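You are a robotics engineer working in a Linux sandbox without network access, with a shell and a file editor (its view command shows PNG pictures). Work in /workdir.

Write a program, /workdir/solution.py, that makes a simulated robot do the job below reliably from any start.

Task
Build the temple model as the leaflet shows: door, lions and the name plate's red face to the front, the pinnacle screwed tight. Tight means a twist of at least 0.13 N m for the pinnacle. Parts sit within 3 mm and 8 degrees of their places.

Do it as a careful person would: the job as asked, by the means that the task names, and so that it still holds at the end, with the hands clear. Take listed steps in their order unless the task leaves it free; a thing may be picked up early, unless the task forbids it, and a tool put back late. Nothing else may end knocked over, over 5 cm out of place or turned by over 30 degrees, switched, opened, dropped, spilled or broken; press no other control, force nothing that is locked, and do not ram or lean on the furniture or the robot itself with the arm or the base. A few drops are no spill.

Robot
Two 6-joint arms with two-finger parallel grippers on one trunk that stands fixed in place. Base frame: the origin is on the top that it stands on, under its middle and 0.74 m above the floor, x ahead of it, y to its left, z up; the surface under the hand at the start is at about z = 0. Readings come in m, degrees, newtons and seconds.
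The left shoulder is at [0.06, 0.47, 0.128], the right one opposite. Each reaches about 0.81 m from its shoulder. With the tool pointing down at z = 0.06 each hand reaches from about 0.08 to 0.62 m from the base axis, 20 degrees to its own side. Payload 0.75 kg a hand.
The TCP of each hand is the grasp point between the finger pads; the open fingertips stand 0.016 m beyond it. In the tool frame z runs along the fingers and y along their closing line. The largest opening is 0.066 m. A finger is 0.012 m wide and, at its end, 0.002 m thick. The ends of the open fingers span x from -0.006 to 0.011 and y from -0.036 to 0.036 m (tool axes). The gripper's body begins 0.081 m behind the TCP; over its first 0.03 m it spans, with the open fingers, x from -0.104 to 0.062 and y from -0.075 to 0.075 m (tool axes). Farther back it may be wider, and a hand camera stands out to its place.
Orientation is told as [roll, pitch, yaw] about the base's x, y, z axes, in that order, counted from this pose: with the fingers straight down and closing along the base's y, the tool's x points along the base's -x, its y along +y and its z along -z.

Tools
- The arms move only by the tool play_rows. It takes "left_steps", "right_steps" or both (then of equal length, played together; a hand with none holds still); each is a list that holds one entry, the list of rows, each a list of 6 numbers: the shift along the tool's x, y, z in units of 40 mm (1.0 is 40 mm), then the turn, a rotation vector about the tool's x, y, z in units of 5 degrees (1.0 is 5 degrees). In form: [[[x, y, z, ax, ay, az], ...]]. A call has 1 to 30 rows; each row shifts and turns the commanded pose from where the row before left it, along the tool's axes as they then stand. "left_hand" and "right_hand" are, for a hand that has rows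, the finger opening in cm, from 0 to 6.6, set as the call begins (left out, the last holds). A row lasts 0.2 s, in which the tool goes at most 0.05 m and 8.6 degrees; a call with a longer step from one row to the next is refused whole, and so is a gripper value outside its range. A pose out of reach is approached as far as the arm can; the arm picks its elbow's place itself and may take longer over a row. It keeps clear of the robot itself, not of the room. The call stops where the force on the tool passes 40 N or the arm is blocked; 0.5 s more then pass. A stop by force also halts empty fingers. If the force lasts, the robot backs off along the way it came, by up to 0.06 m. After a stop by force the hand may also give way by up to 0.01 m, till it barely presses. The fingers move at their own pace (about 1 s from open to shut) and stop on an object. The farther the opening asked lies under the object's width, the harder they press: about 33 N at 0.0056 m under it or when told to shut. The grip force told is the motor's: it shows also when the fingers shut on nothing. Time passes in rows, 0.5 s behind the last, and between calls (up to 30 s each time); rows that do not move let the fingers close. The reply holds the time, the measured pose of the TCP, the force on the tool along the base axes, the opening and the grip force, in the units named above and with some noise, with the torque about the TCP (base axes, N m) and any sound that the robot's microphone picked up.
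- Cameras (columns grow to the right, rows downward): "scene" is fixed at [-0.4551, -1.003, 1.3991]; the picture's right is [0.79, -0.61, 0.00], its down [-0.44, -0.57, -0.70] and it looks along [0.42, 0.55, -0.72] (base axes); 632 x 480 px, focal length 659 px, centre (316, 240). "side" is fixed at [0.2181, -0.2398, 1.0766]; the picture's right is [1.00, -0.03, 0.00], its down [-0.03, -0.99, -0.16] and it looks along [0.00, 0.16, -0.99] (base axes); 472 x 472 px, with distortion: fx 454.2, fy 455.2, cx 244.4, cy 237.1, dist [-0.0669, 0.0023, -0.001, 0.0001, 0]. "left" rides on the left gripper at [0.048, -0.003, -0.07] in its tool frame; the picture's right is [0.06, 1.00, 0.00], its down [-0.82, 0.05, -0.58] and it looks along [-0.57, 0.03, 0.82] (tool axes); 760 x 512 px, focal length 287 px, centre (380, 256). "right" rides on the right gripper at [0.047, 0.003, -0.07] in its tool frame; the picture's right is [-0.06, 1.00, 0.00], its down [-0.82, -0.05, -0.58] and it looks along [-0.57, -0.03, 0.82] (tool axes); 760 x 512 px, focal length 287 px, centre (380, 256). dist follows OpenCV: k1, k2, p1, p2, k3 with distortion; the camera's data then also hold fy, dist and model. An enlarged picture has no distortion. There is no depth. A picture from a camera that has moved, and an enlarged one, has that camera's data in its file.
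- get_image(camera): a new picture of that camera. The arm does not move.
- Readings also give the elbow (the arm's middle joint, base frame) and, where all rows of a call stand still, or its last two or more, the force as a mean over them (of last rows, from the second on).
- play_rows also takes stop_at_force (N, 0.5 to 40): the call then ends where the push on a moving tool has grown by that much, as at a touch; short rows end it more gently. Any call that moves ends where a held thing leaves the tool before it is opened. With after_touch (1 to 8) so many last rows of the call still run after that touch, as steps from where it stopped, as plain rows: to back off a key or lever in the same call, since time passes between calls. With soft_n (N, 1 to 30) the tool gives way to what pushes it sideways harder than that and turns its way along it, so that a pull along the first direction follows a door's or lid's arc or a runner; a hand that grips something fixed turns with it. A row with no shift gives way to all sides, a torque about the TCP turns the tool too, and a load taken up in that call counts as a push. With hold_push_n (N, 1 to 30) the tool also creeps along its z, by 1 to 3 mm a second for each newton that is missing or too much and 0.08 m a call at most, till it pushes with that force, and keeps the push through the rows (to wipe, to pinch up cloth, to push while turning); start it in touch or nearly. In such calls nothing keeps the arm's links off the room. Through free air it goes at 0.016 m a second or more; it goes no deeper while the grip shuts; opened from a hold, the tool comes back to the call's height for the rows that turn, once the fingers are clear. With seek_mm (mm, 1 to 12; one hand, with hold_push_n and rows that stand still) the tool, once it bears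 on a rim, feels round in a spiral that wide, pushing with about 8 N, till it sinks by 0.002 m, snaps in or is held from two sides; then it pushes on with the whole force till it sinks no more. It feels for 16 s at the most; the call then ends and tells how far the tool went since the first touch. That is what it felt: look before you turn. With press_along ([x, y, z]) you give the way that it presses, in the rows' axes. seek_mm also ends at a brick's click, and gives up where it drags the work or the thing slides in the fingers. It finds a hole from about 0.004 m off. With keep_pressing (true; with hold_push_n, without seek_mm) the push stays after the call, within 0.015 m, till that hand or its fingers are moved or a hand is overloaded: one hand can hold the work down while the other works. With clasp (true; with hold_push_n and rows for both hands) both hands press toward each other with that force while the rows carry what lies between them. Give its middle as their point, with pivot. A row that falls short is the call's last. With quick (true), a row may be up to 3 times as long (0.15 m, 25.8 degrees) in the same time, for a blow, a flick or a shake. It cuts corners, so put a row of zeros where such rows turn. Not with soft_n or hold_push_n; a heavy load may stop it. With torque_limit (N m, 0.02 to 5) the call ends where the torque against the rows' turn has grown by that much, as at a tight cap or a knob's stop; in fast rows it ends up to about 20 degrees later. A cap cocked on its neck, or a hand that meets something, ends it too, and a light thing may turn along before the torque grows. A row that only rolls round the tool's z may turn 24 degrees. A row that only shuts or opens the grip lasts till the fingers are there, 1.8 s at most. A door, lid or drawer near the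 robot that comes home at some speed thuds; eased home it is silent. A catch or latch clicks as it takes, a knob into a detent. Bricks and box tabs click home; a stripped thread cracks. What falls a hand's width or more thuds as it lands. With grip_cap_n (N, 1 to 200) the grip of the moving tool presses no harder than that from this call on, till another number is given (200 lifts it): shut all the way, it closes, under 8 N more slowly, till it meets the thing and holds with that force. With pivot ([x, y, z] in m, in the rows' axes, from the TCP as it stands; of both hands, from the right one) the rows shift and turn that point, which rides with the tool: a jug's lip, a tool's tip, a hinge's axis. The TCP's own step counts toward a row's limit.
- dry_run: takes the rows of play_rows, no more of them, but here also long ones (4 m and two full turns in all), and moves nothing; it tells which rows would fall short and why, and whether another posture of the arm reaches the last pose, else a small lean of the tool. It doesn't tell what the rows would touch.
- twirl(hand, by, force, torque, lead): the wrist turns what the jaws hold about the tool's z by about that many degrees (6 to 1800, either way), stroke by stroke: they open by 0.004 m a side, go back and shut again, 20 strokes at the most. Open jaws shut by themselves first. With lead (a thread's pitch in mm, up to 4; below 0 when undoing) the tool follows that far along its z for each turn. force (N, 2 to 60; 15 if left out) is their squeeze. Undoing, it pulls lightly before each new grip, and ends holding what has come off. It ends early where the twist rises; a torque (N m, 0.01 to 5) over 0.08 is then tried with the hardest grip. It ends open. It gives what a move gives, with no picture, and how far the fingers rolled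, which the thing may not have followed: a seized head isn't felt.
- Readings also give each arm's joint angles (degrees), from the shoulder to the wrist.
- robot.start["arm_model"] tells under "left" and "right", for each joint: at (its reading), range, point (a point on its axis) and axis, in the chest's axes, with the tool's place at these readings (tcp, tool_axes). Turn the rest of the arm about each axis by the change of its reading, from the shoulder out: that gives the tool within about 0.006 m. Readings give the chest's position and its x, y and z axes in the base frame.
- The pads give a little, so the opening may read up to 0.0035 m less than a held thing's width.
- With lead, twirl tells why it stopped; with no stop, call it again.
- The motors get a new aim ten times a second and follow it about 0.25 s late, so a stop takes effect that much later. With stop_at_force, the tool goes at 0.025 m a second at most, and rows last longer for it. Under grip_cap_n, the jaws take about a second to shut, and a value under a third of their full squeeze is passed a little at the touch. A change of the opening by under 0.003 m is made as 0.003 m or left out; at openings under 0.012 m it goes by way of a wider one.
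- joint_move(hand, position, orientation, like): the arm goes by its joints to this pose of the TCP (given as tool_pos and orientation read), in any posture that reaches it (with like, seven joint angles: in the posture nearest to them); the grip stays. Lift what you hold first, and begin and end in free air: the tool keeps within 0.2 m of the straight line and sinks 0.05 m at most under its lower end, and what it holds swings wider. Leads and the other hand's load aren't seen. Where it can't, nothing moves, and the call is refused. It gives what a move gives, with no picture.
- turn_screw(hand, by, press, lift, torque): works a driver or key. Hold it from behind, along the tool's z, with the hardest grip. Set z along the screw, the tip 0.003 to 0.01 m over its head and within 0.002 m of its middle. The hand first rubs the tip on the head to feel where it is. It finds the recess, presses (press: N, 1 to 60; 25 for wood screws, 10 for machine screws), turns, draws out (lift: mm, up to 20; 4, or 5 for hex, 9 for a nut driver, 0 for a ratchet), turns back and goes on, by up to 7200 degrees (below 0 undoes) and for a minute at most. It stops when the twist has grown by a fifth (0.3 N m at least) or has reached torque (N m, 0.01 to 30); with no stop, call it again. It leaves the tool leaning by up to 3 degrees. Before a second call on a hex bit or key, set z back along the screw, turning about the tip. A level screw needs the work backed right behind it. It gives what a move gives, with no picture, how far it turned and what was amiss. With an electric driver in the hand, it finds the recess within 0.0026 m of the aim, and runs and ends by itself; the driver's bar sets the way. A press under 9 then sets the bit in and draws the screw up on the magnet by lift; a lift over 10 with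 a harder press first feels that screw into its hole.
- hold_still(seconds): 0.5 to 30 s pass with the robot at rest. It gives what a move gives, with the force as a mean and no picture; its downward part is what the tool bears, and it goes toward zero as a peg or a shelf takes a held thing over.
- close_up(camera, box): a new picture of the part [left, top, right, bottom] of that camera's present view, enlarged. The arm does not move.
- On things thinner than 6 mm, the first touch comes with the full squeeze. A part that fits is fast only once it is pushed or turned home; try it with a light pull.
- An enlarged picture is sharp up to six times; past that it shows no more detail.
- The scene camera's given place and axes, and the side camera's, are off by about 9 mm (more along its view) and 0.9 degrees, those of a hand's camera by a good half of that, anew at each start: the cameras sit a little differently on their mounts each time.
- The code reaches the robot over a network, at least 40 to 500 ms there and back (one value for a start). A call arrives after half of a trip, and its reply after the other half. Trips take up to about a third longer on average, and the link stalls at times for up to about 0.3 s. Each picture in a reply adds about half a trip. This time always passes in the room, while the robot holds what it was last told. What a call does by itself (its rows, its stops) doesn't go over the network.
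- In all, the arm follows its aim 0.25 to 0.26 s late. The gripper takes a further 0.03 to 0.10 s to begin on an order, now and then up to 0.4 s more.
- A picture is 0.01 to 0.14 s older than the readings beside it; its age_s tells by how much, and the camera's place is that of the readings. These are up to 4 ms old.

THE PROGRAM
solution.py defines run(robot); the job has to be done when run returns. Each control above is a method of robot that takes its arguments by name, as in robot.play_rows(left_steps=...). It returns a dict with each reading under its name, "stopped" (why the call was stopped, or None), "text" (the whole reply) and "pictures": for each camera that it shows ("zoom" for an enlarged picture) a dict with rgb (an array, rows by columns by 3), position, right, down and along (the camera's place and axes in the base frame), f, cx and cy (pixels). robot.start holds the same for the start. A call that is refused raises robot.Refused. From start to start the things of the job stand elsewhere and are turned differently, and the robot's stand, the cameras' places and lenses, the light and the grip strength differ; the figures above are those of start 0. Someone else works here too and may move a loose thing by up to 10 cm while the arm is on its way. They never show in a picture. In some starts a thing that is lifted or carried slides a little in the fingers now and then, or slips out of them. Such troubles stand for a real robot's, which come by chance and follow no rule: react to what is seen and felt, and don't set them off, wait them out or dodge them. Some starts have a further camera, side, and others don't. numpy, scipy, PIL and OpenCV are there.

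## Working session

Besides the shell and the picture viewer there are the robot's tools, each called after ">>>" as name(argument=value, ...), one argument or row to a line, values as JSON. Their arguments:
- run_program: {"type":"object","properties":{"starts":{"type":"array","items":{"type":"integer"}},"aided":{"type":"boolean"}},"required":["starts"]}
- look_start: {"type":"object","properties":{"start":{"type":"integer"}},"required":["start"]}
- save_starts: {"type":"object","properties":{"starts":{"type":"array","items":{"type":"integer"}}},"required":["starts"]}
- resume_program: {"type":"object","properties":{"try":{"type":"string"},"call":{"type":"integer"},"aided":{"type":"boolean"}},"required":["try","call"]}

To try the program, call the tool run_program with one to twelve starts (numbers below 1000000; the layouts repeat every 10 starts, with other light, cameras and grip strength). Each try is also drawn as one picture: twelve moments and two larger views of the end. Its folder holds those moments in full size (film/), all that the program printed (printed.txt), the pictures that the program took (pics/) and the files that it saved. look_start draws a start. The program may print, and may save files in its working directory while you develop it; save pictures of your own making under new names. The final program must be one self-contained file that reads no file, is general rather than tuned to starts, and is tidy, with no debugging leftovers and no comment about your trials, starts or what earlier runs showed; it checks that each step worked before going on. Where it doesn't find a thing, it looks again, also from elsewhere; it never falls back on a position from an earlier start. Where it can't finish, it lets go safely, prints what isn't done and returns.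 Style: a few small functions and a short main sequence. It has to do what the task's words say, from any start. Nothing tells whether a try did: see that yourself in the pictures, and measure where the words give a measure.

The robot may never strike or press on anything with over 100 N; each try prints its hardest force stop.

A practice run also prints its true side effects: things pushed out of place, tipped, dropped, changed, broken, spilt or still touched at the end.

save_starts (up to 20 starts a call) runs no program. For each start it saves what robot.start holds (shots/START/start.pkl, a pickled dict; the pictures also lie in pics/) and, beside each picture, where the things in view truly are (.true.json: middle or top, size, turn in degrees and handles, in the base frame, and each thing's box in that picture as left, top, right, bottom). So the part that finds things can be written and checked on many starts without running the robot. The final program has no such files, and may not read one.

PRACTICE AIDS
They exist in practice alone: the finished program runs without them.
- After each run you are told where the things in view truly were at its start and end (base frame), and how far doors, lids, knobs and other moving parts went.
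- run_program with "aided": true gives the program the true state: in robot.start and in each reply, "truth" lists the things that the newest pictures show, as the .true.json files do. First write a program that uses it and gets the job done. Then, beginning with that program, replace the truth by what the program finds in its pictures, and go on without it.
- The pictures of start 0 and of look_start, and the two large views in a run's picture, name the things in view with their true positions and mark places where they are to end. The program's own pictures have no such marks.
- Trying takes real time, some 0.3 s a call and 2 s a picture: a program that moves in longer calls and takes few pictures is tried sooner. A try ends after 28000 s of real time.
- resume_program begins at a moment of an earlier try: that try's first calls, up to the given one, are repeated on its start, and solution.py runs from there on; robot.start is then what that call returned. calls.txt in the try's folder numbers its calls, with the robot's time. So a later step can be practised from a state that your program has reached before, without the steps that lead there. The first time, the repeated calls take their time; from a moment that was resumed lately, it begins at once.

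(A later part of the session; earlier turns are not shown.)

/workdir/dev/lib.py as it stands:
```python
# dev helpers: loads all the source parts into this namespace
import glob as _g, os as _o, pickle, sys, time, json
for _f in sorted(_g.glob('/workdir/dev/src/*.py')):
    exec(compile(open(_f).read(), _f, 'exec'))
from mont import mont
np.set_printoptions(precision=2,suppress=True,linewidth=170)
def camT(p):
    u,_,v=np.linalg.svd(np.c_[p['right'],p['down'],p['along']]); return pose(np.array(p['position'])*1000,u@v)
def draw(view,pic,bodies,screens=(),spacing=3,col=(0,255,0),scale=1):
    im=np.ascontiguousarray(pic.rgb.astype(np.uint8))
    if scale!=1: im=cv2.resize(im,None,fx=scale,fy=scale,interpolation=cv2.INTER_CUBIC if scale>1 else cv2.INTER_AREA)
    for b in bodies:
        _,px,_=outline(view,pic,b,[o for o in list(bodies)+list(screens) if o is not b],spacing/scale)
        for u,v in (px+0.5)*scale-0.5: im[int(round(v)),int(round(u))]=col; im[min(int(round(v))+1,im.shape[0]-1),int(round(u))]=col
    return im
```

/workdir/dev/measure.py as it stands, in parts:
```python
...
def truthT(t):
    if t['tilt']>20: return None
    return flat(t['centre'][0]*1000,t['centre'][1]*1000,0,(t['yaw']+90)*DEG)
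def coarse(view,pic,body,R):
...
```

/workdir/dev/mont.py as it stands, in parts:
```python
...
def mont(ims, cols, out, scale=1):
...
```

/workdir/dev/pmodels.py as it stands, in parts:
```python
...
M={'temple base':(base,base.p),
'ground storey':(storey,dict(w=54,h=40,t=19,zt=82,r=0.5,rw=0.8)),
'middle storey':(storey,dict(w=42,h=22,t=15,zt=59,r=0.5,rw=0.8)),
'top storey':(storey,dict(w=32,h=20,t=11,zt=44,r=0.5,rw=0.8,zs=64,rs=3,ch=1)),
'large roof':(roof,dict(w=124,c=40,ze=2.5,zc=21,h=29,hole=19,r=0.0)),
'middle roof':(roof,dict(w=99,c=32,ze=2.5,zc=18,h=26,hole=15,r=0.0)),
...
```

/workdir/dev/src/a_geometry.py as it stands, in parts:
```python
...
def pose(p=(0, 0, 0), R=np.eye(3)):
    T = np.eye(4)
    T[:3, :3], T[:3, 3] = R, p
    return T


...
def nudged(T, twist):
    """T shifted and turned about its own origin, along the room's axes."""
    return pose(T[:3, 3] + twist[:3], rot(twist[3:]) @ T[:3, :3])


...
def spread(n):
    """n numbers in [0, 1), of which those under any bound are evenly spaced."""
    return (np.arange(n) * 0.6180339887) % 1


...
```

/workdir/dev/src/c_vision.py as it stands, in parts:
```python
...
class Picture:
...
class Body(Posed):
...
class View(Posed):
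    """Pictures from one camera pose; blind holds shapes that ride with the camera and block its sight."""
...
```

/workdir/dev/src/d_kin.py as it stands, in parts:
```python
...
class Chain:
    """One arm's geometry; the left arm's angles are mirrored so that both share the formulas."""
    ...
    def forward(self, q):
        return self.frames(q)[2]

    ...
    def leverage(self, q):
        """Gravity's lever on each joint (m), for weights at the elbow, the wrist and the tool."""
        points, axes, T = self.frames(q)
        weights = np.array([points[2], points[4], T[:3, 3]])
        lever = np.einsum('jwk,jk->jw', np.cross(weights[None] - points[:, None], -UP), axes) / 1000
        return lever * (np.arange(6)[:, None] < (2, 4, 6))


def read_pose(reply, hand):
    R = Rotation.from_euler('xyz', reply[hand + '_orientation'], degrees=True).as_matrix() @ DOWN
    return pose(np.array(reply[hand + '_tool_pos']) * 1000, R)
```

```bash
cd /workdir; cat dev/pmodels.py; cat dev/params.json; cat dev/measure.py; cat dev/a1.py; cat solution.py
```

```text
# parametric models for measuring
from lib import *
GOLD,RED,PALE,DARK,WOOD,COPPER=range(6)
SK=0.06
def base(p):
    X,Y,h=p['X'],p['Y'],p['h']; c=p['cx']; top=(h-1,h+SK)
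    S=[box(X,Y,(0,h),DARK,p['r'])]
    z=h; nb=p['nb']; nw=p['nw']/2
    for k in (1,2,3):
        w=p[f'w{k}']/2; z1=p[f'z{k}']
        S+=[box((c-w,c+w),(nw,w),(z,z1),RED),box((c-w,c+w),(-w,-nw),(z,z1),RED),box((nb,c+w),2*nw,(z,z1),RED)] if 0 else [box((c-w,c+w),2*w,(z,z1),RED,p['rt'])]
        z=z1
    t=p['t']/2; S.append(box((c-t,c+t),2*t,(z,p['zt']),WOOD,p['rw']))
    k=p['pk']/2
    for y in (p['y1'],-p['y1'],p['y2'],-p['y2']): S.append(box((p['px']-k,p['px']+k),(y-k,y+k),top))
    S.append(box((p['sx']-p['sw']/2,p['sx']+p['sw']/2),p['sl'],top))
    S.append(box((p['nf'],nb),2*nw,top))
    S.append(box((c-p['w3']/2+0.1,nb),2*nw,(z-1,z+SK)))
    sh=Shape(S); e=sh.edges
    sh.edges=e[~((np.abs(e[:,1])<nw-0.3)&(e[:,0]<nb-0.5)&(e[:,2]>h+0.3)|(np.abs(e[:,1])<nw-0.3)&(e[:,0]>p['nf']+1)&(e[:,0]<nb-0.5))]
    return sh
base.p=dict(X=233,Y=216,h=18,cx=36.5,nb=-6,nw=27.5,nf=-54.6,w1=135,w2=109.5,w3=84.7,z1=30,z2=42,z3=54,t=22,zt=65,pk=23.2,px=-65,y1=39.2,y2=83,sx=-100.7,sw=4.3,sl=81.4,r=0.0,rt=0.0,rw=0.8)
def storey(p):
    w,h,t=p['w'],p['h'],p['t']
    S=[box(w,w,(0,h),RED,p['r']),box(t,t,(h,p['zt']),WOOD,p['rw'])]
    if 'zs' in p: S.append(lathe([(p['rs'],p['zt']),(p['rs'],p['zs']-p['ch']),(p['rs']-p['ch'],p['zs'])],PALE,24))
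    return Shape(S)
def roof(p):
    e,c=p['w']/2,p['c']/2
    return Shape([Solid([(sx*a,sy*a,z) for a,z in((e,0),(e,p['ze']),(c,p['zc'])) for sx in(-1,1) for sy in(-1,1)],GOLD),box(2*c,2*c,(p['zc'],p['h']),DARK,p['r']),box(p['hole'],p['hole'],(p['h']-1,p['h']+SK),DARK)])
def stair(p):
    L,W,t=p['L']/2,p['W']/2,p['t']
    prof=[(-L,0),(L,0),(L,p['H']),(L-p['a'],p['H']),(-L,p['h0'])]
    S=[Solid([(x,s*y,z) for x,z in prof for y in(W,W-t)],PALE,p['r']) for s in(-1,1)]
    n=6
    for k in range(n):
        x0=-L+p['x0']+k*p['run']
        S.append(box((x0,L-0.1),2*(W-t),(0.1 if k==0 else p['z0']+(k-1)*p['rise'],p['z0']+k*p['rise']),PALE))
    return Shape(S)
def lion(p):
    S=[box(p['w'],p['w'],(0,p['h']),GOLD,p['r'])]
    for n,c in(('haunch',GOLD),('chest',GOLD),('mane',COPPER),('face',GOLD),('tail',COPPER)):
        S.append(ball((p[n+'x'],0,p[n+'z']),(p[n+'a'],p[n+'b'],p[n+'c']),c))
    for s in(-1,1): S.append(lathe([(p['legr'],p['h']),(p['legr'],p['legz'])],GOLD,8,(p['legx'],s*p['legy'])))
    return Shape(S)
def stupa(p):
    return Shape([box(p['w'],p['w'],(0,p['h']),PALE,p['r']),lathe([(p['r0'],p['h']),(p['r1'],p['z1']),(p['r2'],p['z2']),(p['r3'],p['z3'])],PALE,24),
      lathe([(p['r4'],p['z3']),(p['r5'],p['z5']),(p['r6'],p['z6'])],GOLD,16),lathe([(p['r6'],p['z6']),(p['r7'],p['z7']),(p['r8'],p['z8'])],GOLD,16),lathe([(p['r8'],p['z8']),(p['r9'],p['z9']),(0.5,p['H'])],GOLD,16)])
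def ring(p):
    return Shape([lathe([(p['r'],0),(p['r'],p['h'])],COPPER,28),lathe([(p['hole'],p['h']-1),(p['hole'],p['h']+SK)],None,24)])
def pinn(p):
    return Shape([lathe([(p['r'],0),(p['r'],p['h']),(p['r1'],p['z1'])],GOLD),lathe([(p['r1'],p['z1']),(p['r2'],p['z2']),(p['r3'],p['z3'])],GOLD),lathe([(p['r3'],p['z3']),(p['r4'],p['z4']),(0.4,p['H'])],GOLD),lathe([(p['hole'],-SK),(p['hole'],1)],None,24)])
def plate(p):
    t=p['t']/2
    return Shape([box(2*t,p['L'],(p['z0'],p['z0']+p['H']),GOLD,0.3),box((-t-SK,0),p['L']-2*p['b'],(p['z0']+p['b'],p['z0']+p['H']-p['b']),RED),
       box((-p['bw']/2,-p['g']/2),p['bl'],(0,p['bh']),WOOD,0.8),box((p['g']/2,p['bw']/2),p['bl'],(0,p['bh']),WOOD,0.8)])
M={'temple base':(base,base.p),
'ground storey':(storey,dict(w=54,h=40,t=19,zt=82,r=0.5,rw=0.8)),
'middle storey':(storey,dict(w=42,h=22,t=15,zt=59,r=0.5,rw=0.8)),
'top storey':(storey,dict(w=32,h=20,t=11,zt=44,r=0.5,rw=0.8,zs=64,rs=3,ch=1)),
'large roof':(roof,dict(w=124,c=40,ze=2.5,zc=21,h=29,hole=19,r=0.0)),
'middle roof':(roof,dict(w=99,c=32,ze=2.5,zc=18,h=26,hole=15,r=0.0)),
'small roof':(roof,dict(w=75,c=24,ze=2.5,zc=17,h=25,hole=12,r=0.0)),
'stair':(stair,dict(L=47,W=26,t=3,H=49,a=8,h0=14,r=0.5,x0=0.1,run=7.8,z0=11,rise=6.2)),
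'guardian lion':(lion,dict(w=22,h=16,r=0.7,haunchx=4,haunchz=22,hauncha=6.5,haunchb=6.5,haunchc=6.5,chestx=-1.5,chestz=29,chesta=5.5,chestb=6,chestc=9,manex=0,manez=42,manea=5.5,maneb=8,manec=8,facex=-4.5,facez=42,facea=5,faceb=5.2,facec=5.2,tailx=9.5,tailz=31,taila=1.7,tailb=1.7,tailc=6,legr=2,legz=29,legx=-6.5,legy=4.3)),
'little stupa':(stupa,dict(w=22,h=16,r=0.7,r0=8,r1=9.5,z1=21,r2=9,z2=26,r3=7,z3=30,r4=4,r5=4.7,z5=35,r6=2.5,z6=37.5,r7=3.6,z7=39,r8=1.6,z8=42,r9=2.4,z9=43.5,H=50)),
'lotus ring':(ring,dict(r=12,h=8,hole=3.6)),
'pinnacle':(pinn,dict(r=12,h=13,r1=4,z1=17,r2=8,z2=22,r3=3,z3=27,r4=5,z4=30,H=40,hole=3.2)),
'name plate':(plate,dict(t=3,L=80,z0=5,H=30,b=2.5,bw=36,g=4,bl=60,bh=14))}
{"temple base": {"X": 233.09944064518697, "Y": 216, "h": 17.156647035341365, "cx": 36.691082532007286, "nb": -5.751454035469234, "nw": 27.53162749399367, "nf": -54.661974294295106, "w1": 134.90358140572596, "w2": 109.6075087724382, "w3": 84.67414379884553, "z1": 29.168274159841378, "z2": 40.93783875563271, "z3": 52.99009797229048, "t": 22.07995257886979, "zt": 64.11948352985992, "pk": 23.42169509687565, "px": -64.45329573956022, "y1": 39.03927484498868, "y2": 83.01305601466922, "sx": -100.49682421687201, "sw": 4.285787509129436, "sl": 81.59625208810652, "r": 0.0, "rt": 0.0, "rw": 0.8}, "stair": {"L": 47, "W": 26.237139814332114, "t": 3.3008208842033033, "H": 49.80047148062199, "a": 9.609050043468798, "h0": 16.456925844634235, "r": 0.5, "x0": -0.3408141824829606, "run": 7.9432640721530525, "z0": 11.372383960576052, "rise": 6.238426968466205}, "guardian lion": {"w": 22, "h": 17.053222026859075, "r": 0.7, "haunchx": 3.6418811395865927, "haunchz": 22.498236784485748, "hauncha": 6.61827886347018, "haunchb": 7.294433970010777, "haunchc": 5.272281229204986, "chestx": -1.698378544176707,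 "chestz": 30.45659891964979, "chesta": 6.354185361017817, "chestb": 6.562460413188073, "chestc": 8.490361829990313, "manex": -0.9116661551644377, "manez": 42.458028598496696, "manea": 6.157415076769972, "maneb": 8.573492049231891, "manec": 8.836441920661567, "facex": -5.9708680733353825, "facez": 43.513004329541765, "facea": 4.278921882595679, "faceb": 5.571234421545701, "facec": 4.958481360434154, "tailx": 8.849492499163294, "tailz": 32.73966854645478, "taila": 1.5938296467242723, "tailb": 2.1371443778776666, "tailc": 7.47382012389553, "legr": 2.266676100275587, "legz": 30.754562452663322, "legx": -6.383198678985254, "legy": 4.522905207358647}, "little stupa": {"w": 22, "h": 16.09292538676719, "r": 0.7, "r0": 8.44708757045015, "r1": 10.437003131202493, "z1": 22.584959763463083, "r2": 9.2252104194496, "z2": 25.617810902512872, "r3": 7.906746089484442, "z3": 28.883853309347494, "r4": 2.933721089263358, "r5": 5.120562665738971, "z5": 34.8335841544315, "r6": 2.8615188214111797, "z6": 37.77226046958215, "r7": 3.9257928488424136, "z7": 38.88325600922668, "r8": 1.0896313945491432, "z8": 41.89615793451172, "r9": 2.7282606198410955, "z9": 42.85867998552208, "H": 48.052688178089575}, "name plate": {"t": 2.6055277352119304, "L": 80, "z0": 5, "H": 30.197805922053323, "b": 2.388327023022437, "bw": 36.09377568984869, "g": 4, "bl": 60.16536086114668, "bh": 13.981177415853534}, "lotus ring": {"r": 12.817111074448835, "h": 8, "hole": 3.8235829402866144}, "pinnacle": {"r": 12, "h": 12.627013879833926, "r1": 4.847992988549142, "z1": 17.530879861204742, "r2": 8.790345767340902, "z2": 22.812409873924288, "r3": 4.128631352898815, "z3": 28.08283358272156, "r4": 5.655232198516058, "z4": 32.022030252971625, "H": 42.63917954054174, "hole": 3.3586592038849825}}from pmodels import *
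import os
def truthT(t):
    if t['tilt']>20: return None
    return flat(t['centre'][0]*1000,t['centre'][1]*1000,0,(t['yaw']+90)*DEG)
def coarse(view,pic,body,R):
    k=pic.f/norm(body.middle-view.T[:3,3]); s=min(1,2.0/k)
    im=cv2.GaussianBlur(cv2.resize(pic.rgb,None,fx=s,fy=s,interpolation=cv2.INTER_AREA),(0,0),0.8); im=np.log(im+40)
    gx=cv2.Sobel(im,-1,1,0)/8; gy=cv2.Sobel(im,-1,0,1)/8
    ch=[]
    for a in np.arange(8)*np.pi/8:
        g=norm(gx*np.cos(a)+gy*np.sin(a),axis=2); g2=norm(-gx*np.sin(a)+gy*np.cos(a),axis=2)
        e=np.maximum(g-g2,0); e=e/(e+0.03); ch.append(cv2.GaussianBlur(cv2.dilate(e.astype(np.float32),np.ones((3,3))),(0,0),1.2))
    r=int(R*k*s); pad=r+400; ch=[np.pad(c,pad) for c in ch]
    big=Picture.__new__(Picture); big.f=pic.f; big.centre=pic.centre+100; big.size=pic.size+200
    _,px,n=outline(view,big,body,[],3/s); px=px-100
    S=np.zeros((2*r+1,2*r+1))
    for (u,v),(a,b) in zip(((px+0.5)*s).astype(int)+pad,n): S+=ch[int(round(np.arctan2(b,a)/np.pi*8))%8][v-r:v+r+1,u-r:u+r+1]
    dv,du=np.array(np.unravel_index(S.argmax(),S.shape))-r
    c=apply(inv(view.T),body.middle); p2=pic.project(c)+np.array([du,dv])/s
    a=unit(c); b=unit(np.r_[(p2-pic.centre)/pic.f,1])
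    view.T=view.T@pose(R=rot(np.cross(b,a)))
def views_for(name,logs):
    out=[]
    for st,L in logs:
        for l in L:
            if l['name']==name or (name=='temple base' and l['name']=='pockets'):
                t=min([t for t in st['truth'] if t['name']==name],key=lambda t:norm(np.array(t['centre'])-l['P']))
                T=truthT(t)
                if T is None:
                    R=rot(UP*(t['yaw']-90)*DEG)@rot([0,t['tilt']*DEG,0]); T=pose(np.array(t['centre'])*1000-R[:,2]*20,R)
                v=View([Picture(l['zoom'])],inv(T)@camT(l['zoom']),[8,8,8,3,3,3]); v.log=l; out.append(v)
    return out
def measure(name,V,fixed=(),rounds=6,R=25,show=None,cols=4,scale=0.6):
    fn,p=M[name]; p=dict(p)
    f='/workdir/dev/params.json'; saved=json.load(open(f)) if os.path.exists(f) else {}
    p.update(saved.get(name,{})) if 'fresh' not in sys.argv else None
    b=Body(fn(p),np.eye(4))
    for v in V: coarse(v,v.pictures[0],b,R); fit([v],[b],reaches=(4,3,3,2,2,2,1.5,1.5,1.2,1.2,1))
    keys=[k for k in p if k not in fixed]; p0=dict(p)
    from scipy.spatial import cKDTree
    for it in range(rounds):
        reach=[2,1.5,1.2,1,0.7,0.7,0.5,0.5,0.5,0.5][it]
        b=Body(fn(p),np.eye(4)); alt=[]
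        for k in keys:
            q=dict(p); q[k]+=0.2; alt.append(Body(fn(q),np.eye(4)))
        n=len(keys); H=np.eye(n+6*len(V))*1e-4; g=np.zeros(len(H)); H[:n,:n]=np.eye(n)*0.25; g[:n]=[0.25*(p0[k]-p[k]) for k in keys]
        for i,v in enumerate(V):
            pic=v.pictures[0]; rows,off,w,found=edge_terms(v,pic,b,[],reach); v.m=found.mean()
            sp=np.clip(b.shape.reach*pic.f/norm(b.middle-v.T[:3,3])/40,3,7)
            _,px,nn=outline(v,pic,b,[],sp); J=np.zeros((len(px),len(g)))
            P,px0,n0=outline(v,pic,b,[],0.01); idx=cKDTree(px0).query(px)[1]
            for j,a in enumerate(alt):
                P2,px2,n2=outline(v,pic,a,[],0.01)
                feat=lambda P,n:np.c_[P,3*(n[:,0]**2-n[:,1]**2),6*n[:,0]*n[:,1]]
                d,ii=cKDTree(feat(P2,n2)).query(feat(P[idx],n0[idx])); J[:,j]=np.where(d<0.8,((px2[ii]-px)*nn).sum(1)/0.2,0)
            J[:,n+6*i:n+6*i+6]=rows; w=w*(v.m>0.15)
            H+=J.T@(J*w[:,None]); g+=J.T@(off*w)
        C=inv(H); x=C@g
        for j,k in enumerate(keys): p[k]+=float(np.clip(1.2*x[j],-1.5,1.5))
        for i,v in enumerate(V):
            tw=1.2*x[n+6*i:n+6*i+6]; v.T=inv(pose(tw[:3],rot(tw[3:])))@v.T
    b=Body(fn(p),np.eye(4))
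    print(name,' '.join(f'{k}={p[k]:.2f}'+('?' if C[j,j]>0.3**2 else '') for j,k in enumerate(keys)),'| match',np.array([v.m for v in V]))
    saved[name]=p; json.dump(saved,open(f,'w'))
    return [draw(v,v.pictures[0],[b],scale=scale) for v in V]
FIX={'temple base':('Y','r','rt','rw'),'ground storey':('w','r','rw'),'middle storey':('w','r','rw'),'top storey':('w','r','rw'),'large roof':('h','r'),'middle roof':('h','r'),'small roof':('h','r'),
'stair':('L','r'),'guardian lion':('w','r'),'little stupa':('w','r'),'lotus ring':('h',),'pinnacle':('r',),'name plate':('L','g','z0')}
if __name__=='__main__':
    logs=[pickle.load(open(f,'rb')) for f in ['/workdir/runs/009_start1/log.pkl','/workdir/runs/010_start5/log.pkl','/workdir/runs/010_start3/log.pkl']]
    ims=[]
    for name in sys.argv[1].split(','):
        V=views_for(name,logs)
        if name=='temple base': V=V[:7]+V[7::4]
        I=measure(name,V,FIX[name],8,R=30,scale=0.5); ims+=[I[int(k)] for k in np.linspace(0,len(I)-1,5)]
    mont([i[:256] for i in ims],5,sys.argv[2])
from lib import *
from scipy.optimize import least_squares
def tips(p,w):
    S=[]
    for s in(-1,1):
        pts=[(p['x0']+sx*p['a'],s*(w/2+y),p['zt']) for sx in(-1,1) for y in(0,p['t'])]+[(p['x1']+sx*p['b'],s*(w/2+y),-14) for sx in(-1,1) for y in(p['i'],p['o'])]
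        S.append(Solid(pts))
    sh=Shape(S); sh.edges=sh.edges[sh.edges[:,2]>-13]; return sh
p=dict(x0=2.5,x1=2.5,a=5.2,b=16.5,t=1.2,i=2,o=19,zt=16)
V=[]
for s in range(20):
    st=pickle.load(open(f'../shots/{s}/start.pkl','rb'))
    for h in('left','right'):
        d=st['pictures'][h]; Mt=inv(read_pose(st,h))@camT(d)
        v=View([Picture(d)],Mt.copy(),[4,4,4,.4,.4,.4]); v.M=Mt; v.w=st[h+'_width']*1000; v.h=h; V.append(v)
for h in('left','right'):
    A=np.array([np.r_[v.M[:3,3],rotvec(v.M[:3,:3])/DEG] for v in V if v.h==h]); print(h,A.mean(0),A.std(0))
st,L=pickle.load(open('../runs/009_start1/log.pkl','rb'))
ims=[]
for h in('left','right'):
  for l in L:
    if l['name']=='fingers' and l['hand']==h and l['r'][h+'_width']>0.01:
        Mt=inv(read_pose(l['r'],h))@camT(l['pic']); v=View([Picture(l['pic'])],Mt.copy(),[4,4,4,.4,.4,.4]); b=Body(tips(p,l['r'][h+'_width']*1000),np.eye(4))
        fit([v],[b],reaches=(8,8,6,6,4,4,3,2,2,1,1,.5)); print(h,l['r'][h+'_width'],gap(v.T,Mt)/[1,1,1,DEG,DEG,DEG],round(b.match,2)); ims.append(draw(v,v.pictures[0],[b])[150:350,180:580])
G=[]
for v in V:
    b=Body(tips(p,v.w),np.eye(4)); fit([v],[b],reaches=(8,8,6,6,4,4,3,2,2,1,1,.5)); G.append(np.r_[gap(v.T,v.M)/[1,1,1,DEG,DEG,DEG],b.match])
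    if len(ims)<16: ims.append(draw(v,v.pictures[0],[b])[150:350,180:580])
G=np.array(G); print(G[:,6]); g=G[G[:,6]>np.median(G[:,6])*0.8]; print(g.mean(0),g.std(0))
mont(ims,4,'m.png')
import sys
sys.path.insert(0,'/workdir/dev')
from lib import *
LOG=[]
def proj(p,X):
    d=np.array(X)-p['position']; z=d@p['along']
    return p['cx']+p['f']*(d@p['right'])/z, p['cy']+p['f']*(d@p['down'])/z
def run(robot):
    rng=np.random.default_rng(0)
    KK={h:Chain(robot.start,h) for h in('left','right')}; last={}
    def ok(h,T):
        K=KK[h]; q=K.inverse(T,0.985)
        if q is None or (q<K.limits[:,0]+.05).any() or (q>K.limits[:,1]-.05).any() or abs(q[4])<0.3: return None
        pts=np.vstack([apply(T,[(x,y,z) for x in(-104,62) for y in(-75,75) for z in(-81,-200)]),apply(T,[(0,0,16)])])
        if pts[:,2].min()<80 or pts[:,0].min()<60 or (pts[:,0]-0.6*pts[:,2]>480).any(): return None
        return q
    def jm(h,T,check=True):
        q=ok(h,T) if check else KK[h].inverse(T)
        if q is None: return None
        try:
            r=robot.joint_move(hand=h,position=[float(x) for x in T[:3,3]/1000],orientation=[float(x) for x in Rotation.from_matrix(T[:3,:3]@DOWN).as_euler('xyz',degrees=True)],like=[float(x) for x in np.insert(q*KK[h].sign/DEG,2,0)])
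        except robot.Refused as e: return None
        r['prev']=last.get(h); last[h]=T; return r
    def look(P,az,el,dist,roll=0):
        R=rot([0,0,az*DEG])@rot([0,-(90-el-15)*DEG,0])@DOWN
        d=R@np.array([-np.sin(15*DEG),0,np.cos(15*DEG)]); R=rot(d*roll*DEG)@R
        return pose(np.array(P)*1000-d*dist-R@[48,0,-70],R)
    def shoot(h,name,P,T,r,half,dist,full=False):
        r2=robot.hold_still(seconds=0.5)
        p=robot.get_image(camera=h)['pictures'][h] if full else None
        F=read_pose(r2,h); c=apply(inv(F),np.array(P)*1000)-[48,0,-70]
        u=380+287*c[1]/norm(c); v=256-287*np.tan(35*DEG-np.arctan2(-c[0],c[2]))
        w=max(63,half/dist*287*1.7+22); hh=w*512/760
        z=p if full else robot.close_up(camera=h,box=[int(max(0,u-w)),int(max(0,v-hh)),int(min(760,u+w)),int(min(512,v+hh))])['pictures']['zoom']
        LOG.append(dict(name=name,hand=h,P=P,r=r2,prev=r['prev'],zoom=z,T=T))
    park={'left':pose([360,500,250],DOWN),'right':pose([360,-500,250],DOWN)}
    for h in park: jm(h,park[h],False)
    th=robot.start['truth']
    for t in th:
        if t['name'] in('leaflet','timber offcut','slotted block'): continue
        p=robot.start['pictures']['scene']; u,v=proj(p,t['centre']); w=max(53,max(t['size'])*0.75*p['f']/norm(p['position']-t['centre']))
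        if not(w<u<632-w and w*.76<v<480-w*.76): continue
        z=robot.close_up(camera='scene',box=[int(u-w),int(v-w*.76),int(u+w),int(v+w*.76)])['pictures']['zoom']
        LOG.append(dict(name=t['name'],hand='scene',P=t['centre'],zoom=z))
    for h in('left','right'):
        for t in th:
            P=t['centre']; n=0
            if t['name']=='temple base':
                for k in range(4000):
                    d=rng.uniform(170,330); Q=[P[0]+rng.uniform(-.06,.04),P[1]+rng.uniform(-.05,.05),0.03]
                    T=look(Q,rng.uniform(-150,150),rng.uniform(25,88),d,rng.uniform(-25,25))
                    if T[2,3]<110 or ok(h,T) is None: continue
                    r=jm(h,T)
                    if r is None: continue
                    shoot(h,t['name'],P,T,r,100,d,True); n+=1
                    if n%6==0:
                        q=ok(h,T)
                        for sg in(1,-1):
                            r=jm(h,KK[h].forward(q+sg*DEG*np.array([2,1,-2,2,2,2])),False); r=jm(h,T)
                            if r: shoot(h,t['name'],P,T,r,100,d,True)
                    if n>=24: break
                continue
            if t['name'] in('leaflet','timber offcut','slotted block') or (h=='right')!=(t['name'].split()[-1] in('roof','ring','pinnacle')): continue
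            for k in range(300):
                T=look(P,rng.uniform(-150,150),rng.uniform(22,40),220)
                if ok(h,T) is None: continue
                r=jm(h,T)
                if r is None: continue
                shoot(h,t['name'],P,T,r,max(t['size'])/2+.005 and max(t['size'])*500+5,220); n+=1
                if n>=2: break
        jm(h,park[h],False)
    jm('left',look([0.30,-0.07,0.21],-90,15,240),False)
    for yaw in(0,45,90,135):
        T=pose([300,-70,180],rot(UP*yaw*DEG)@DOWN); r=jm('right',T,False)
        robot.play_rows(right_steps=[[[0]*6]*6],right_hand=3.0)
        shoot('left','gripper',[0.30,-0.07,0.21],T,r,75,240); LOG[-1]['own']=robot.get_image(camera='right')['pictures']['right']
    pickle.dump((robot.start,LOG),open('log.pkl','wb'))
```

```bash
cd /workdir/dev; export OMP_NUM_THREADS=1 OPENBLAS_NUM_THREADS=1; cat > e1.py <<'EOF'
from measure import *
fn,p=M['temple base']; p=dict(p); p.update(json.load(open('params.json'))['temple base'])
sh=fn(p); out=[]; ims=[]
for f in ['010_start5','010_start3']:
    st,L=pickle.load(open(f'/workdir/runs/{f}/log.pkl','rb'))
    t=[t for t in st['truth'] if t['name']=='temple base'][0]; print(t)
    for l in L:
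        if l['name']=='temple base' and l['hand']!='scene':
            b=Body(sh,truthT(t)); v=View([Picture(l['zoom'])],camT(l['zoom']),[15,15,15,5,5,5])
            coarse(v,v.pictures[0],b,35); fit([v],[b],reaches=(6,6,4,4,3,3,2,2,1.5,1.5,1.2,1.2,1,1,.7,.7))
            h=l['hand']; q=np.array(l['r'][h+'_joint angles'])
            out.append(dict(f=f,h=h,q=q,read=camT(l['zoom']),tool=read_pose(l['r'],h),true=v.T,match=b.match,spread=v.spread,T=l['T'],prev=l['prev']))
            print(f,h,round(b.match,2),gap(v.T,camT(l['zoom']))/[1,1,1,DEG,DEG,DEG],v.spread[:3])
            if len(out)%11==0: ims.append(draw(v,v.pictures[0],[b],scale=0.6))
pickle.dump(out,open('err.pkl','wb')); mont(ims,4,'m.png')
EOF
time python3 e1.py
```

```text
{'name': 'temple base', 'centre': [0.328, -0.05, 0.033], 'size': [0.216, 0.233, 0.065], 'yaw': -90.0, 'tilt': 0, 'foot_top_z': [0.0, 0.065]}
010_start5 left 0.6 [ 4.   -1.92  7.65  6.43 -0.31 -1.59] [0.83 0.67 0.53]
010_start5 left 0.36 [-0.26  2.84  2.77  5.3  -0.58  1.21] [0.69 0.33 0.48]
010_start5 left 0.58 [ 4.8  -2.11  5.08  6.36 -0.24 -1.48] [0.64 0.57 0.44]
010_start5 left 0.69 [ 3.79  0.42  2.12  3.78 -1.44  0.29] [0.2  0.29 0.24]
010_start5 left 0.8 [ 2.45  4.6   5.08  4.26 -1.57  0.49] [0.38 0.62 0.36]
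010_start5 left 0.28 [ 2.5   2.85 -4.29  3.99 -0.19 -2.23] [0.6  0.24 0.35]
010_start5 left 0.27 [ 1.2   2.23 -2.43  4.29 -0.4  -2.07] [0.61 0.23 0.33]
010_start5 left 0.27 [ 2.9   2.34 -3.96  4.   -0.08 -2.38] [0.56 0.23 0.31]
010_start5 left 0.37 [-2.6   4.3  -5.07  3.73 -1.55 -0.73] [0.58 0.31 0.38]
010_start5 left 0.28 [-4.25 -1.91 -0.76  4.25 -0.72  2.88] [0.78 0.51 0.82]
010_start5 left 0.51 [-1.46  6.3   2.97  4.64 -1.77 -1.28] [0.43 0.36 0.47]
010_start5 left 0.53 [ 0.99  5.7   1.61  4.53 -0.46 -2.06] [0.37 0.34 0.48]
010_start5 left 0.4 [ 5.35  5.07 -2.37  3.72 -0.06 -1.31] [0.47 0.28 0.36]
010_start5 left 0.8 [ 0.48  9.34  0.47  3.21  0.81 -4.23] [0.56 0.19 0.43]
010_start5 left 0.79 [ 0.49  9.4   0.3   3.18  0.81 -4.22] [0.55 0.19 0.42]
010_start5 left 0.8 [ 0.29  9.4   0.22  3.18  0.78 -4.22] [0.56 0.2  0.44]
010_start5 left 0.51 [-8.66  0.25  6.92  6.38 -2.   -1.18] [0.99 0.52 0.48]
010_start5 left 0.78 [ 3.17  1.12  0.28  4.08 -0.09 -1.42] [0.26 0.36 0.11]
010_start5 left 0.45 [12.89  5.79 -0.41  4.26  0.87 -1.29] [0.61 0.42 0.35]
010_start5 left 0.8 [ 2.    2.51  1.81  3.96 -1.47  0.67] [0.37 0.51 0.33]
010_start5 left 0.74 [ 2.65  4.19  1.21  3.7  -2.12  0.4 ] [0.21 0.38 0.27]
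010_start5 left 0.73 [ 2.75  5.85  5.17  4.7  -0.94 -0.15] [0.36 0.41 0.29]
010_start5 left 0.66 [ 8.02  4.6   5.72  5.01  0.34 -0.19] [0.45 0.58 0.36]
010_start5 left 0.66 [ 8.36  4.99  5.4   4.92  0.33 -0.25] [0.48 0.6  0.38]
010_start5 left 0.25 [3.11 1.33 3.03 5.76 0.63 2.23] [0.44 0.42 0.52]
010_start5 left 0.75 [ 3.22  6.12  5.87  4.69 -1.03 -0.12] [0.27 0.33 0.19]
010_start5 left 0.75 [ 4.29  6.17  6.76  4.57 -1.29  0.17] [0.32 0.4  0.25]
010_start5 left 0.35 [ 7.13  2.32 -4.9   4.42  1.73 -2.7 ] [0.52 0.25 0.27]
010_start5 left 0.55 [14.93  7.75 11.27  4.74  3.31 -0.48] [0.36 0.42 0.36]
010_start5 left 0.71 [ 2.68  3.    4.38  4.63 -0.43 -0.68] [0.21 0.28 0.15]
010_start5 left 0.69 [ 2.8   2.86  4.47  4.67 -0.36 -0.68] [0.21 0.26 0.14]
010_start5 left 0.69 [ 2.68  3.05  4.41  4.66 -0.37 -0.73] [0.22 0.27 0.15]
010_start5 right 0.34 [-0.03  1.3  -1.11 -0.2  -0.24  3.94] [0.35 0.48 0.26]
010_start5 right 0.5 [-5.5  -0.56 -3.46 -0.64 -3.15  4.12] [0.43 0.31 0.24]
010_start5 right 0.57 [ 2.91  3.   -2.5  -2.19 -1.55  4.8 ] [0.41 0.33 0.19]
010_start5 right 0.86 [-2.3   2.82 -8.   -1.83 -2.62  4.18] [0.31 0.46 0.22]
010_start5 right 0.29 [ 1.03  0.27 -2.57 -2.25 -0.37  2.08] [1.08 0.66 0.74]
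010_start5 right 0.78 [ 1.79  4.88 -2.63 -2.68 -2.26  4.98] [0.27 0.23 0.18]
010_start5 right 0.77 [ 1.82  5.21 -2.6  -2.65 -2.26  4.99] [0.26 0.22 0.17]
010_start5 right 0.77 [ 1.75  5.28 -2.69 -2.7  -2.28  5.01] [0.27 0.22 0.18]
010_start5 right 0.25 [ 0.67 -1.23 -2.86 -0.69 -1.58  1.46] [0.45 0.48 0.47]
010_start5 right 0.81 [-4.3   3.54 -8.77 -1.43 -2.69  3.7 ] [0.52 0.64 0.19]
010_start5 right 0.79 [ 0.75  2.04 -3.47 -2.35 -2.23  4.12] [0.5  0.46 0.27]
010_start5 right 0.7 [-0.59  4.05 -2.39 -2.61 -2.33  3.98] [0.26 0.34 0.31]
010_start5 right 0.86 [-2.61  5.43 -6.46 -2.17 -3.14  4.56] [0.4  0.5  0.15]
010_start5 right 0.17 [-2.37  0.06 -1.83 -3.61  0.96 -0.41] [0.45 0.36 0.46]
010_start5 right 0.17 [-1.08 -0.24 -3.93 -3.08  0.54  0.53] [0.4  0.33 0.44]
010_start5 right 0.2 [ 3.79 -2.27 -3.01  0.    2.35  2.99] [0.53 0.29 0.35]
010_start5 right 0.73 [-0.23  2.19 -3.85 -1.96 -1.85  4.62] [0.32 0.24 0.13]
010_start5 right 0.75 [ 0.15  1.87 -4.54 -2.33 -2.17  4.67] [0.35 0.3  0.18]
010_start5 right 0.26 [-6.15 -5.19  0.94  2.28 -4.64  1.84] [0.47 0.52 0.18]
010_start5 right 0.8 [-1.55  2.35 -4.37 -1.92 -2.02  4.01] [0.39 0.4  0.14]
010_start5 right 0.78 [-4.05  2.93 -8.87 -1.53 -2.97  5.08] [0.22 0.29 0.13]
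010_start5 right 0.22 [-0.96 -0.25 -1.98 -1.73 -1.06  0.08] [0.65 1.43 0.55]
010_start5 right 0.59 [ 4.19  2.06 -4.37 -1.73 -1.32  4.46] [0.46 0.54 0.25]
010_start5 right 0.64 [ 2.12  0.55 -4.71 -1.51 -1.97  4.45] [0.43 0.44 0.25]
010_start5 right 0.44 [-0.72  4.08 -2.65 -2.96 -1.85  3.87] [0.55 0.41 0.5 ]
010_start5 right 0.82 [-2.38  2.93 -5.05 -1.83 -2.03  3.69] [0.32 0.29 0.32]
010_start5 right 0.28 [ -4.25 -16.76  -4.67   2.12  -2.31   1.77] [0.39 0.73 0.19]
010_start5 right 0.42 [ 2.41  1.2  -3.38 -1.85 -2.39  2.98] [0.78 0.9  0.71]
010_start5 right 0.84 [-1.19  1.31 -5.74 -2.11 -2.16  4.3 ] [0.29 0.41 0.19]
010_start5 right 0.26 [-3.29  1.66  0.82 -3.77 -0.61  2.47] [1.31 0.49 0.8 ]
010_start5 right 0.28 [ 4.46  3.77  3.62 -4.51  0.81  3.25] [1.12 0.49 0.85]
010_start5 right 0.31 [ 5.09  2.61 -0.4  -3.62  0.06  3.94] [0.96 0.45 0.77]
{'name': 'temple base', 'centre': [0.328, -0.15, 0.033], 'size': [0.216, 0.233, 0.065], 'yaw': -90.0, 'tilt': 0, 'foot_top_z': [0.0, 0.065]}
010_start3 left 0.76 [-0.59  2.19 -0.25  2.22 -1.22 -2.1 ] [0.32 0.18 0.25]
010_start3 left 0.81 [-0.35  0.4   0.44  2.07 -1.72 -1.99] [0.28 0.18 0.36]
010_start3 left 0.8 [-3.34  1.24 -0.48  1.37 -1.15 -3.4 ] [0.53 0.2  0.44]
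010_start3 left 0.85 [ 0.74  4.21  0.85  1.78 -0.51 -2.19] [0.43 0.25 0.25]
010_start3 left 0.71 [-1.   -0.65 -0.08  1.97 -1.61 -1.84] [0.18 0.16 0.21]
010_start3 left 0.79 [-0.8   3.59 -0.85  1.8  -0.79 -2.7 ] [0.31 0.13 0.16]
010_start3 left 0.78 [-0.72  3.5  -0.71  1.83 -0.75 -2.72] [0.32 0.13 0.17]
010_start3 left 0.8 [-0.78  3.63 -0.83  1.8  -0.81 -2.7 ] [0.32 0.14 0.17]
010_start3 left 0.74 [-1.08  0.09 -0.02  1.81 -1.87 -1.78] [0.18 0.21 0.25]
010_start3 left 0.73 [-0.97 -0.94  0.24  1.95 -1.78 -1.33] [0.16 0.2  0.22]
010_start3 left 0.5 [ 0.54 -1.05 -2.65  3.45 -0.26 -3.33] [0.28 0.18 0.24]
010_start3 left 0.71 [-1.44  0.44  0.09  1.94 -1.68 -1.46] [0.13 0.17 0.18]
010_start3 left 0.78 [-1.14  2.82 -0.05  1.74 -1.08 -2.88] [0.37 0.16 0.37]
010_start3 left 0.75 [-1.25 -0.47  0.23  2.05 -1.73 -1.76] [0.17 0.16 0.21]
010_start3 left 0.73 [-0.82  0.01  0.16  2.04 -1.65 -1.89] [0.18 0.16 0.22]
010_start3 left 0.73 [-1.01  0.05  0.79  2.09 -1.61 -1.88] [0.17 0.15 0.2 ]
010_start3 left 0.76 [-3.07  2.18 -1.11  1.23 -1.01 -3.32] [0.28 0.09 0.18]
010_start3 left 0.71 [-1.53  0.92  1.    1.55 -0.99 -1.71] [0.26 0.26 0.22]
010_start3 left 0.81 [-0.59  3.15 -0.39  1.86 -1.16 -2.33] [0.43 0.23 0.35]
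010_start3 left 0.79 [-2.8   2.49 -1.67  1.35 -1.12 -3.17] [0.37 0.17 0.25]
010_start3 left 0.85 [ 0.34  3.25 -0.14  2.24 -1.25 -2.39] [0.7  0.25 0.55]
010_start3 left 0.85 [-0.97  3.08  1.12  1.59 -0.74 -2.08] [0.64 0.31 0.35]
010_start3 left 0.83 [-0.7   3.03  1.3   1.59 -0.67 -2.11] [0.61 0.29 0.34]
010_start3 left 0.85 [-0.54  3.01  1.28  1.6  -0.66 -2.09] [0.62 0.3  0.34]
010_start3 left 0.78 [-1.74  1.71  1.1   1.76 -0.94 -1.59] [0.31 0.26 0.25]
010_start3 left 0.81 [-0.7   4.27 -0.58  1.89 -0.92 -2.1 ] [0.26 0.15 0.15]
010_start3 left 0.71 [-1.58  0.17  0.51  1.54 -1.23 -2.08] [0.18 0.19 0.19]
010_start3 left 0.83 [-1.11  2.47  0.36  1.93 -0.96 -2.09] [0.52 0.32 0.39]
010_start3 left 0.59 [ 2.98 -1.85  5.22  1.82 -0.48 -1.4 ] [0.43 0.41 0.55]
010_start3 left 0.85 [ 1.43  4.28  1.08  2.17 -0.67 -2.  ] [0.61 0.35 0.38]
010_start3 left 0.85 [ 1.91  4.12  1.39  2.24 -0.63 -1.98] [0.62 0.35 0.38]
010_start3 left 0.87 [ 1.36  4.1   1.23  2.21 -0.67 -1.95] [0.65 0.35 0.39]
010_start3 right 0.82 [-3.84 -0.24  0.63 -2.91  2.34  0.96] [0.35 0.18 0.3 ]
010_start3 right 0.78 [-2.79  0.52  1.78 -3.62  1.24 -0.8 ] [0.27 0.33 0.39]
010_start3 right 0.69 [-0.64  3.14  1.81 -0.95  1.84  1.1 ] [0.28 0.15 0.27]
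010_start3 right 0.71 [ 5.36 -2.34 -2.28 -2.26 -1.   -1.31] [0.4  0.49 0.19]
010_start3 right 0.77 [ 5.47 -1.28 -0.76 -2.23 -1.48 -1.74] [0.42 0.4  0.21]
010_start3 right 0.67 [ 7.16  0.36  1.23 -1.62 -2.36 -0.89] [0.16 0.22 0.15]
010_start3 right 0.7 [ 7.23 -0.11  1.27 -1.49 -2.33 -0.86] [0.17 0.22 0.16]
010_start3 right 0.69 [ 7.16  0.23  1.55 -1.54 -2.33 -0.9 ] [0.18 0.23 0.17]
010_start3 right 0.76 [ 4.09  3.37 -0.55 -2.1  -1.16 -1.52] [0.36 0.43 0.18]
010_start3 right 0.7 [ 4.53  3.56  2.33 -1.51 -0.76 -1.23] [0.48 0.53 0.39]
010_start3 right 0.67 [-1.48  0.55  2.69 -3.07  0.06 -0.61] [0.16 0.15 0.12]
010_start3 right 0.73 [-1.58 -1.29  0.73 -3.13  0.7  -0.71] [0.39 0.32 0.28]
010_start3 right 0.81 [ 0.24  5.14  0.9  -2.11 -1.01 -1.92] [0.6  0.55 0.17]
010_start3 right 0.78 [-2.61 -0.72  0.64 -3.53  1.69  0.44] [0.16 0.19 0.24]
010_start3 right 0.77 [-2.79 -0.55  0.52 -3.51  1.69  0.48] [0.16 0.18 0.23]
010_start3 right 0.78 [-2.78 -0.54  0.78 -3.5   1.71  0.48] [0.16 0.19 0.23]
010_start3 right 0.72 [-2.25 -0.65  0.86 -2.71  0.34 -0.6 ] [0.23 0.24 0.15]
010_start3 right 0.73 [-1.69  1.99  2.24 -3.18  1.17 -0.18] [0.23 0.17 0.23]
010_start3 right 0.79 [-2.84  1.53  1.1  -2.    1.86  0.43] [0.39 0.18 0.3 ]
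010_start3 right 0.74 [ 4.64  3.15  0.75 -1.71 -0.18 -0.91] [0.29 0.44 0.19]
010_start3 right 0.78 [-2.13  1.81  1.58 -2.38  1.9   0.31] [0.42 0.19 0.21]
010_start3 right 0.25 [ 2.5   5.81  0.54 -1.89 -3.27  1.98] [0.51 0.48 0.62]
010_start3 right 0.39 [10.75  6.15 12.41 -0.12 -0.07 -0.11] [0.37 0.52 0.5 ]
010_start3 right 0.31 [ 8.76  6.06 12.18 -0.06 -0.34  0.59] [0.36 0.5  0.48]
010_start3 right 0.77 [-3.82  1.71  0.31 -2.1   2.09  0.82] [0.32 0.15 0.2 ]
010_start3 right 0.76 [ 4.66  0.31 -2.68 -2.59 -0.49 -0.7 ] [0.18 0.19 0.07]
010_start3 right 0.73 [ 1.43  3.06  2.11 -1.14 -0.12 -0.61] [0.26 0.26 0.26]
010_start3 right 0.76 [ 4.96 -2.33 -0.55 -2.59 -1.59 -0.82] [0.19 0.24 0.14]
010_start3 right 0.67 [-3.21  1.5   1.57 -2.02  2.16  1.27] [0.29 0.15 0.23]
010_start3 right 0.78 [ 4.57 -1.94 -2.97 -2.61 -0.27 -1.13] [0.37 0.51 0.16]
010_start3 right 0.79 [ 4.58 -2.04 -2.83 -2.69 -0.3  -1.15] [0.36 0.5  0.16]
010_start3 right 0.78 [ 4.38 -1.99 -2.89 -2.59 -0.33 -1.15] [0.38 0.51 0.17]
real	0m37.244s
user	0m36.064s
sys	0m0.782s
```

```bash
cd /workdir/dev; export OMP_NUM_THREADS=1 OPENBLAS_NUM_THREADS=1; cat > e2.py <<'EOF'
from measure import *
from scipy.optimize import least_squares
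out=pickle.load(open('err.pkl','rb'))
fn,p=M['temple base']; p=dict(p); p.update(json.load(open('params.json'))['temple base']); sh=fn(p)
def model(x,K,o,kind):
    q=o['q'][MOVING]*DEG*K.sign
    lev=K.leverage(q)
    dq=x[:6]*DEG+DEG*(x[12:18]*lev[:,2]+np.r_[0,x[18]*lev[1,0]+x[19]*lev[1,1],x[20]*lev[2,1],0,0,0])
    if kind>=2: dq=dq+DEG*x[27:33]*(q-np.array([0,.5,.8,0,1.2,0]))
    F=K.forward(q); T=K.forward(q+dq)
    if kind>=1: T=pose(x[21:24],rot(x[24:27]*DEG))@T
    Mt=inv(F)@o['read']
    return T@nudged(Mt,np.r_[x[6:9],x[9:12]*DEG])
def res(x,K,O,kind):
    R=[]
    for o in O:
        T=model(x,K,o,kind); B=o['B']
        # error of the base as seen: position at the base and turn
        S=T@inv(o['true'])@B; g=gap(S,B); R.append(np.r_[g[:3]/0.4,g[3:]/DEG/0.15])
    return np.r_[np.ravel(R),x[:6]/3,x[6:9]/4,x[9:12]/1,x[12:21]/6,x[21:24]/2,x[24:27]/.5,x[27:33]/1]
for f in ['010_start5','010_start3']:
    st,L=pickle.load(open(f'/workdir/runs/{f}/log.pkl','rb'))
    t=[t for t in st['truth'] if t['name']=='temple base'][0]; B=truthT(t)
    LL=[l for l in L if l['name']=='temple base' and l['hand']!='scene']
    OO=[o for o in out if o['f']==f]
    for o,l in zip(OO,LL): o['B']=B; o['l']=l
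    for h in('left','right'):
        K=Chain(st,h); O=[o for o in OO if o['h']==h]
        x=least_squares(res,np.zeros(33),args=(K,[o for o in O if o['match']>0.66],0),loss='soft_l1').x
        for o in O:
            b=Body(sh,B); v=View([Picture(o['l']['zoom'])],model(x,K,o,0),[15,15,15,5,5,5])
            fit([v],[b],reaches=(3,3,2,2,1.5,1.5,1.2,1.2,1,1,.7,.7)); o['true']=v.T; o['match']=b.match
        print(f,h,np.array([o['match'] for o in O]))
        for kind in(0,1,2):
            O2=[o for o in O if o['match']>0.6]
            r=least_squares(res,x,args=(K,O2,kind),loss='soft_l1'); e=r.fun[:6*len(O2)].reshape(-1,6)*[.4,.4,.4,.15,.15,.15]
            y=r.x
            print(' kind',kind,'rms',np.sqrt((e**2).mean(0)),'\n   dq',y[:6],'mount',y[6:12],'flex',y[12:21],'\n   base',y[21:27],'gain',y[27:33])
for o in out: o.pop('l')
pickle.dump(out,open('err2.pkl','wb'))
EOF
time python3 e2.py
```

```text
010_start5 left [0.83 0.77 0.82 0.69 0.8  0.78 0.76 0.76 0.77 0.78 0.64 0.87 0.77 0.8  0.79 0.8  0.77 0.78 0.76 0.8  0.74 0.73 0.74 0.74 0.67 0.75 0.75 0.75 0.76 0.71 0.69 0.69]
 kind 0 rms [0.5  0.72 0.5  0.33 0.16 0.14] 
   dq [ 0.02  2.58 -1.63  2.77  3.22  0.72] mount [  1.53   1.04 -10.24   0.02   0.57   0.06] flex [ 0.   -1.48  2.51 -2.78 -0.34 -0.    0.43 -0.63 -2.2 ] 
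   base [0. 0. 0. 0. 0. 0.] gain [0. 0. 0. 0. 0. 0.]
 kind 1 rms [0.35 0.25 0.35 0.09 0.09 0.1 ] 
   dq [0.28 0.37 0.1  2.58 2.97 0.17] mount [ 3.08  0.11 -7.32 -0.1   0.35 -0.03] flex [-0.   -0.11  1.05  0.15  0.19  0.   -0.13  0.26 -1.87] 
   base [ 1.16  0.95 -0.18  0.37 -0.03 -0.96] gain [0. 0. 0. 0. 0. 0.]
 kind 2 rms [0.3  0.23 0.31 0.09 0.09 0.11] 
   dq [0.04 0.52 0.03 2.59 2.93 0.16] mount [ 3.15  0.1  -7.66 -0.1   0.34 -0.03] flex [-0.   -0.08  1.13  0.79  1.06  0.   -0.93  0.65 -2.33] 
   base [ 1.18  1.27  0.33  0.33 -0.05 -0.92] gain [-0.19  0.06  0.03  0.06  0.12 -0.02]
010_start5 right [0.78 0.82 0.73 0.86 0.85 0.78 0.77 0.77 0.78 0.81 0.79 0.77 0.86 0.76 0.77 0.76 0.73 0.76 0.8  0.8  0.78 0.83 0.83 0.83 0.88 0.82 0.79 0.82 0.84 0.89 0.89 0.89]
 kind 0 rms [0.2  0.22 0.18 0.07 0.11 0.04] 
   dq [ 1.26  1.06 -1.28 -3.26  0.6  -3.07] mount [ 0.65  2.09  4.93 -0.14  0.04 -0.34] flex [-0.   -1.58  3.61  0.57 -1.89  0.    0.62  0.58 -2.5 ] 
   base [0. 0. 0. 0. 0. 0.] gain [0. 0. 0. 0. 0. 0.]
 kind 1 rms [0.12 0.14 0.16 0.03 0.06 0.02] 
   dq [ 1.09  0.13 -0.49 -3.24  0.56 -3.29] mount [ 0.83  1.72  4.73 -0.19  0.01 -0.36] flex [ 0.    0.17  1.14  0.73 -0.43 -0.    0.12 -0.01 -1.52] 
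   base [-0.45  2.18 -2.1  -0.19  0.07 -0.1 ] gain [0. 0. 0. 0. 0. 0.]
 kind 2 rms [0.12 0.13 0.14 0.03 0.06 0.02] 
   dq [ 1.12 -0.08 -0.7  -3.23  0.56 -3.28] mount [ 0.83  1.74  4.83 -0.18  0.   -0.37] flex [ 0.    0.34  0.71  0.46 -0.24 -0.    0.33  0.25 -0.81] 
   base [-0.44  1.84 -2.11 -0.22  0.07 -0.11] gain [-0.01 -0.11  0.12 -0.03  0.05  0.01]
010_start3 left [0.76 0.81 0.81 0.85 0.71 0.79 0.78 0.8  0.74 0.73 0.74 0.71 0.78 0.75 0.72 0.72 0.76 0.71 0.81 0.79 0.85 0.85 0.83 0.85 0.78 0.81 0.71 0.83 0.75 0.85 0.85 0.87]
 kind 0 rms [0.19 0.3  0.17 0.08 0.09 0.05] 
   dq [-0.24  0.21  0.15  1.66  1.46  1.4 ] mount [ 1.04 -3.41 -2.3   0.61 -0.02  0.32] flex [ 0.   -0.2   1.22 -0.56  0.07  0.   -2.25  1.99 -4.84] 
   base [0. 0. 0. 0. 0. 0.] gain [0. 0. 0. 0. 0. 0.]
 kind 1 rms [0.13 0.13 0.13 0.04 0.04 0.04] 
   dq [-0.16 -0.39  0.56  1.67  1.36  1.3 ] mount [ 2.09 -4.01 -1.44  0.46 -0.24  0.29] flex [-0.    0.03 -0.2   0.25  0.78 -0.   -1.74  1.53 -2.46] 
   base [ 0.4  -0.47  0.11  0.22  0.21 -0.27] gain [0. 0. 0. 0. 0. 0.]
 kind 2 rms [0.12 0.1  0.13 0.04 0.04 0.03] 
   dq [-0.06 -0.14 -0.08  1.68  1.45  1.31] mount [ 2.02 -3.9  -0.99  0.46 -0.24  0.3 ] flex [ 0.   -0.75  0.99 -0.22  0.55 -0.   -1.56  1.92 -2.2 ] 
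   base [ 0.37 -0.36  0.3   0.21  0.21 -0.23] gain [ 0.11  0.12  0.09 -0.08  0.07 -0.01]
010_start3 right [0.82 0.78 0.69 0.71 0.77 0.69 0.7  0.69 0.76 0.7  0.68 0.73 0.81 0.78 0.77 0.78 0.72 0.73 0.79 0.74 0.78 0.71 0.72 0.7  0.77 0.76 0.73 0.76 0.67 0.78 0.79 0.78]
 kind 0 rms [0.29 0.28 0.22 0.14 0.17 0.05] 
   dq [ 0.58  1.04  0.07 -2.24  1.5   2.05] mount [-3.21  1.59 -0.82 -0.39 -0.02  0.12] flex [-0.   -1.26 -0.09 -1.72  0.91 -0.   -1.78  1.19 -3.68] 
   base [0. 0. 0. 0. 0. 0.] gain [0. 0. 0. 0. 0. 0.]
 kind 1 rms [0.17 0.16 0.18 0.05 0.07 0.04] 
   dq [ 0.49 -0.08  0.23 -2.21  1.39  2.19] mount [-2.8   1.85 -1.18 -0.35 -0.09  0.14] flex [ 0.    0.23 -0.54 -0.47  0.66  0.   -0.71  0.33 -1.53] 
   base [ 0.4   0.44 -1.1  -0.11  0.24  0.28] gain [0. 0. 0. 0. 0. 0.]
 kind 2 rms [0.14 0.16 0.17 0.05 0.07 0.03] 
   dq [ 0.57 -0.37 -0.32 -2.21  1.39  2.18] mount [-2.78  1.82 -1.34 -0.35 -0.09  0.14] flex [ 0.    0.72 -0.88 -0.77  0.56 -0.    1.66 -0.4   0.19] 
   base [ 0.37  0.23 -1.36 -0.14  0.26  0.25] gain [-0.07 -0.52  0.1  -0.02  0.01 -0.01]
real	1m11.003s
user	1m10.239s
sys	0m0.246s
```

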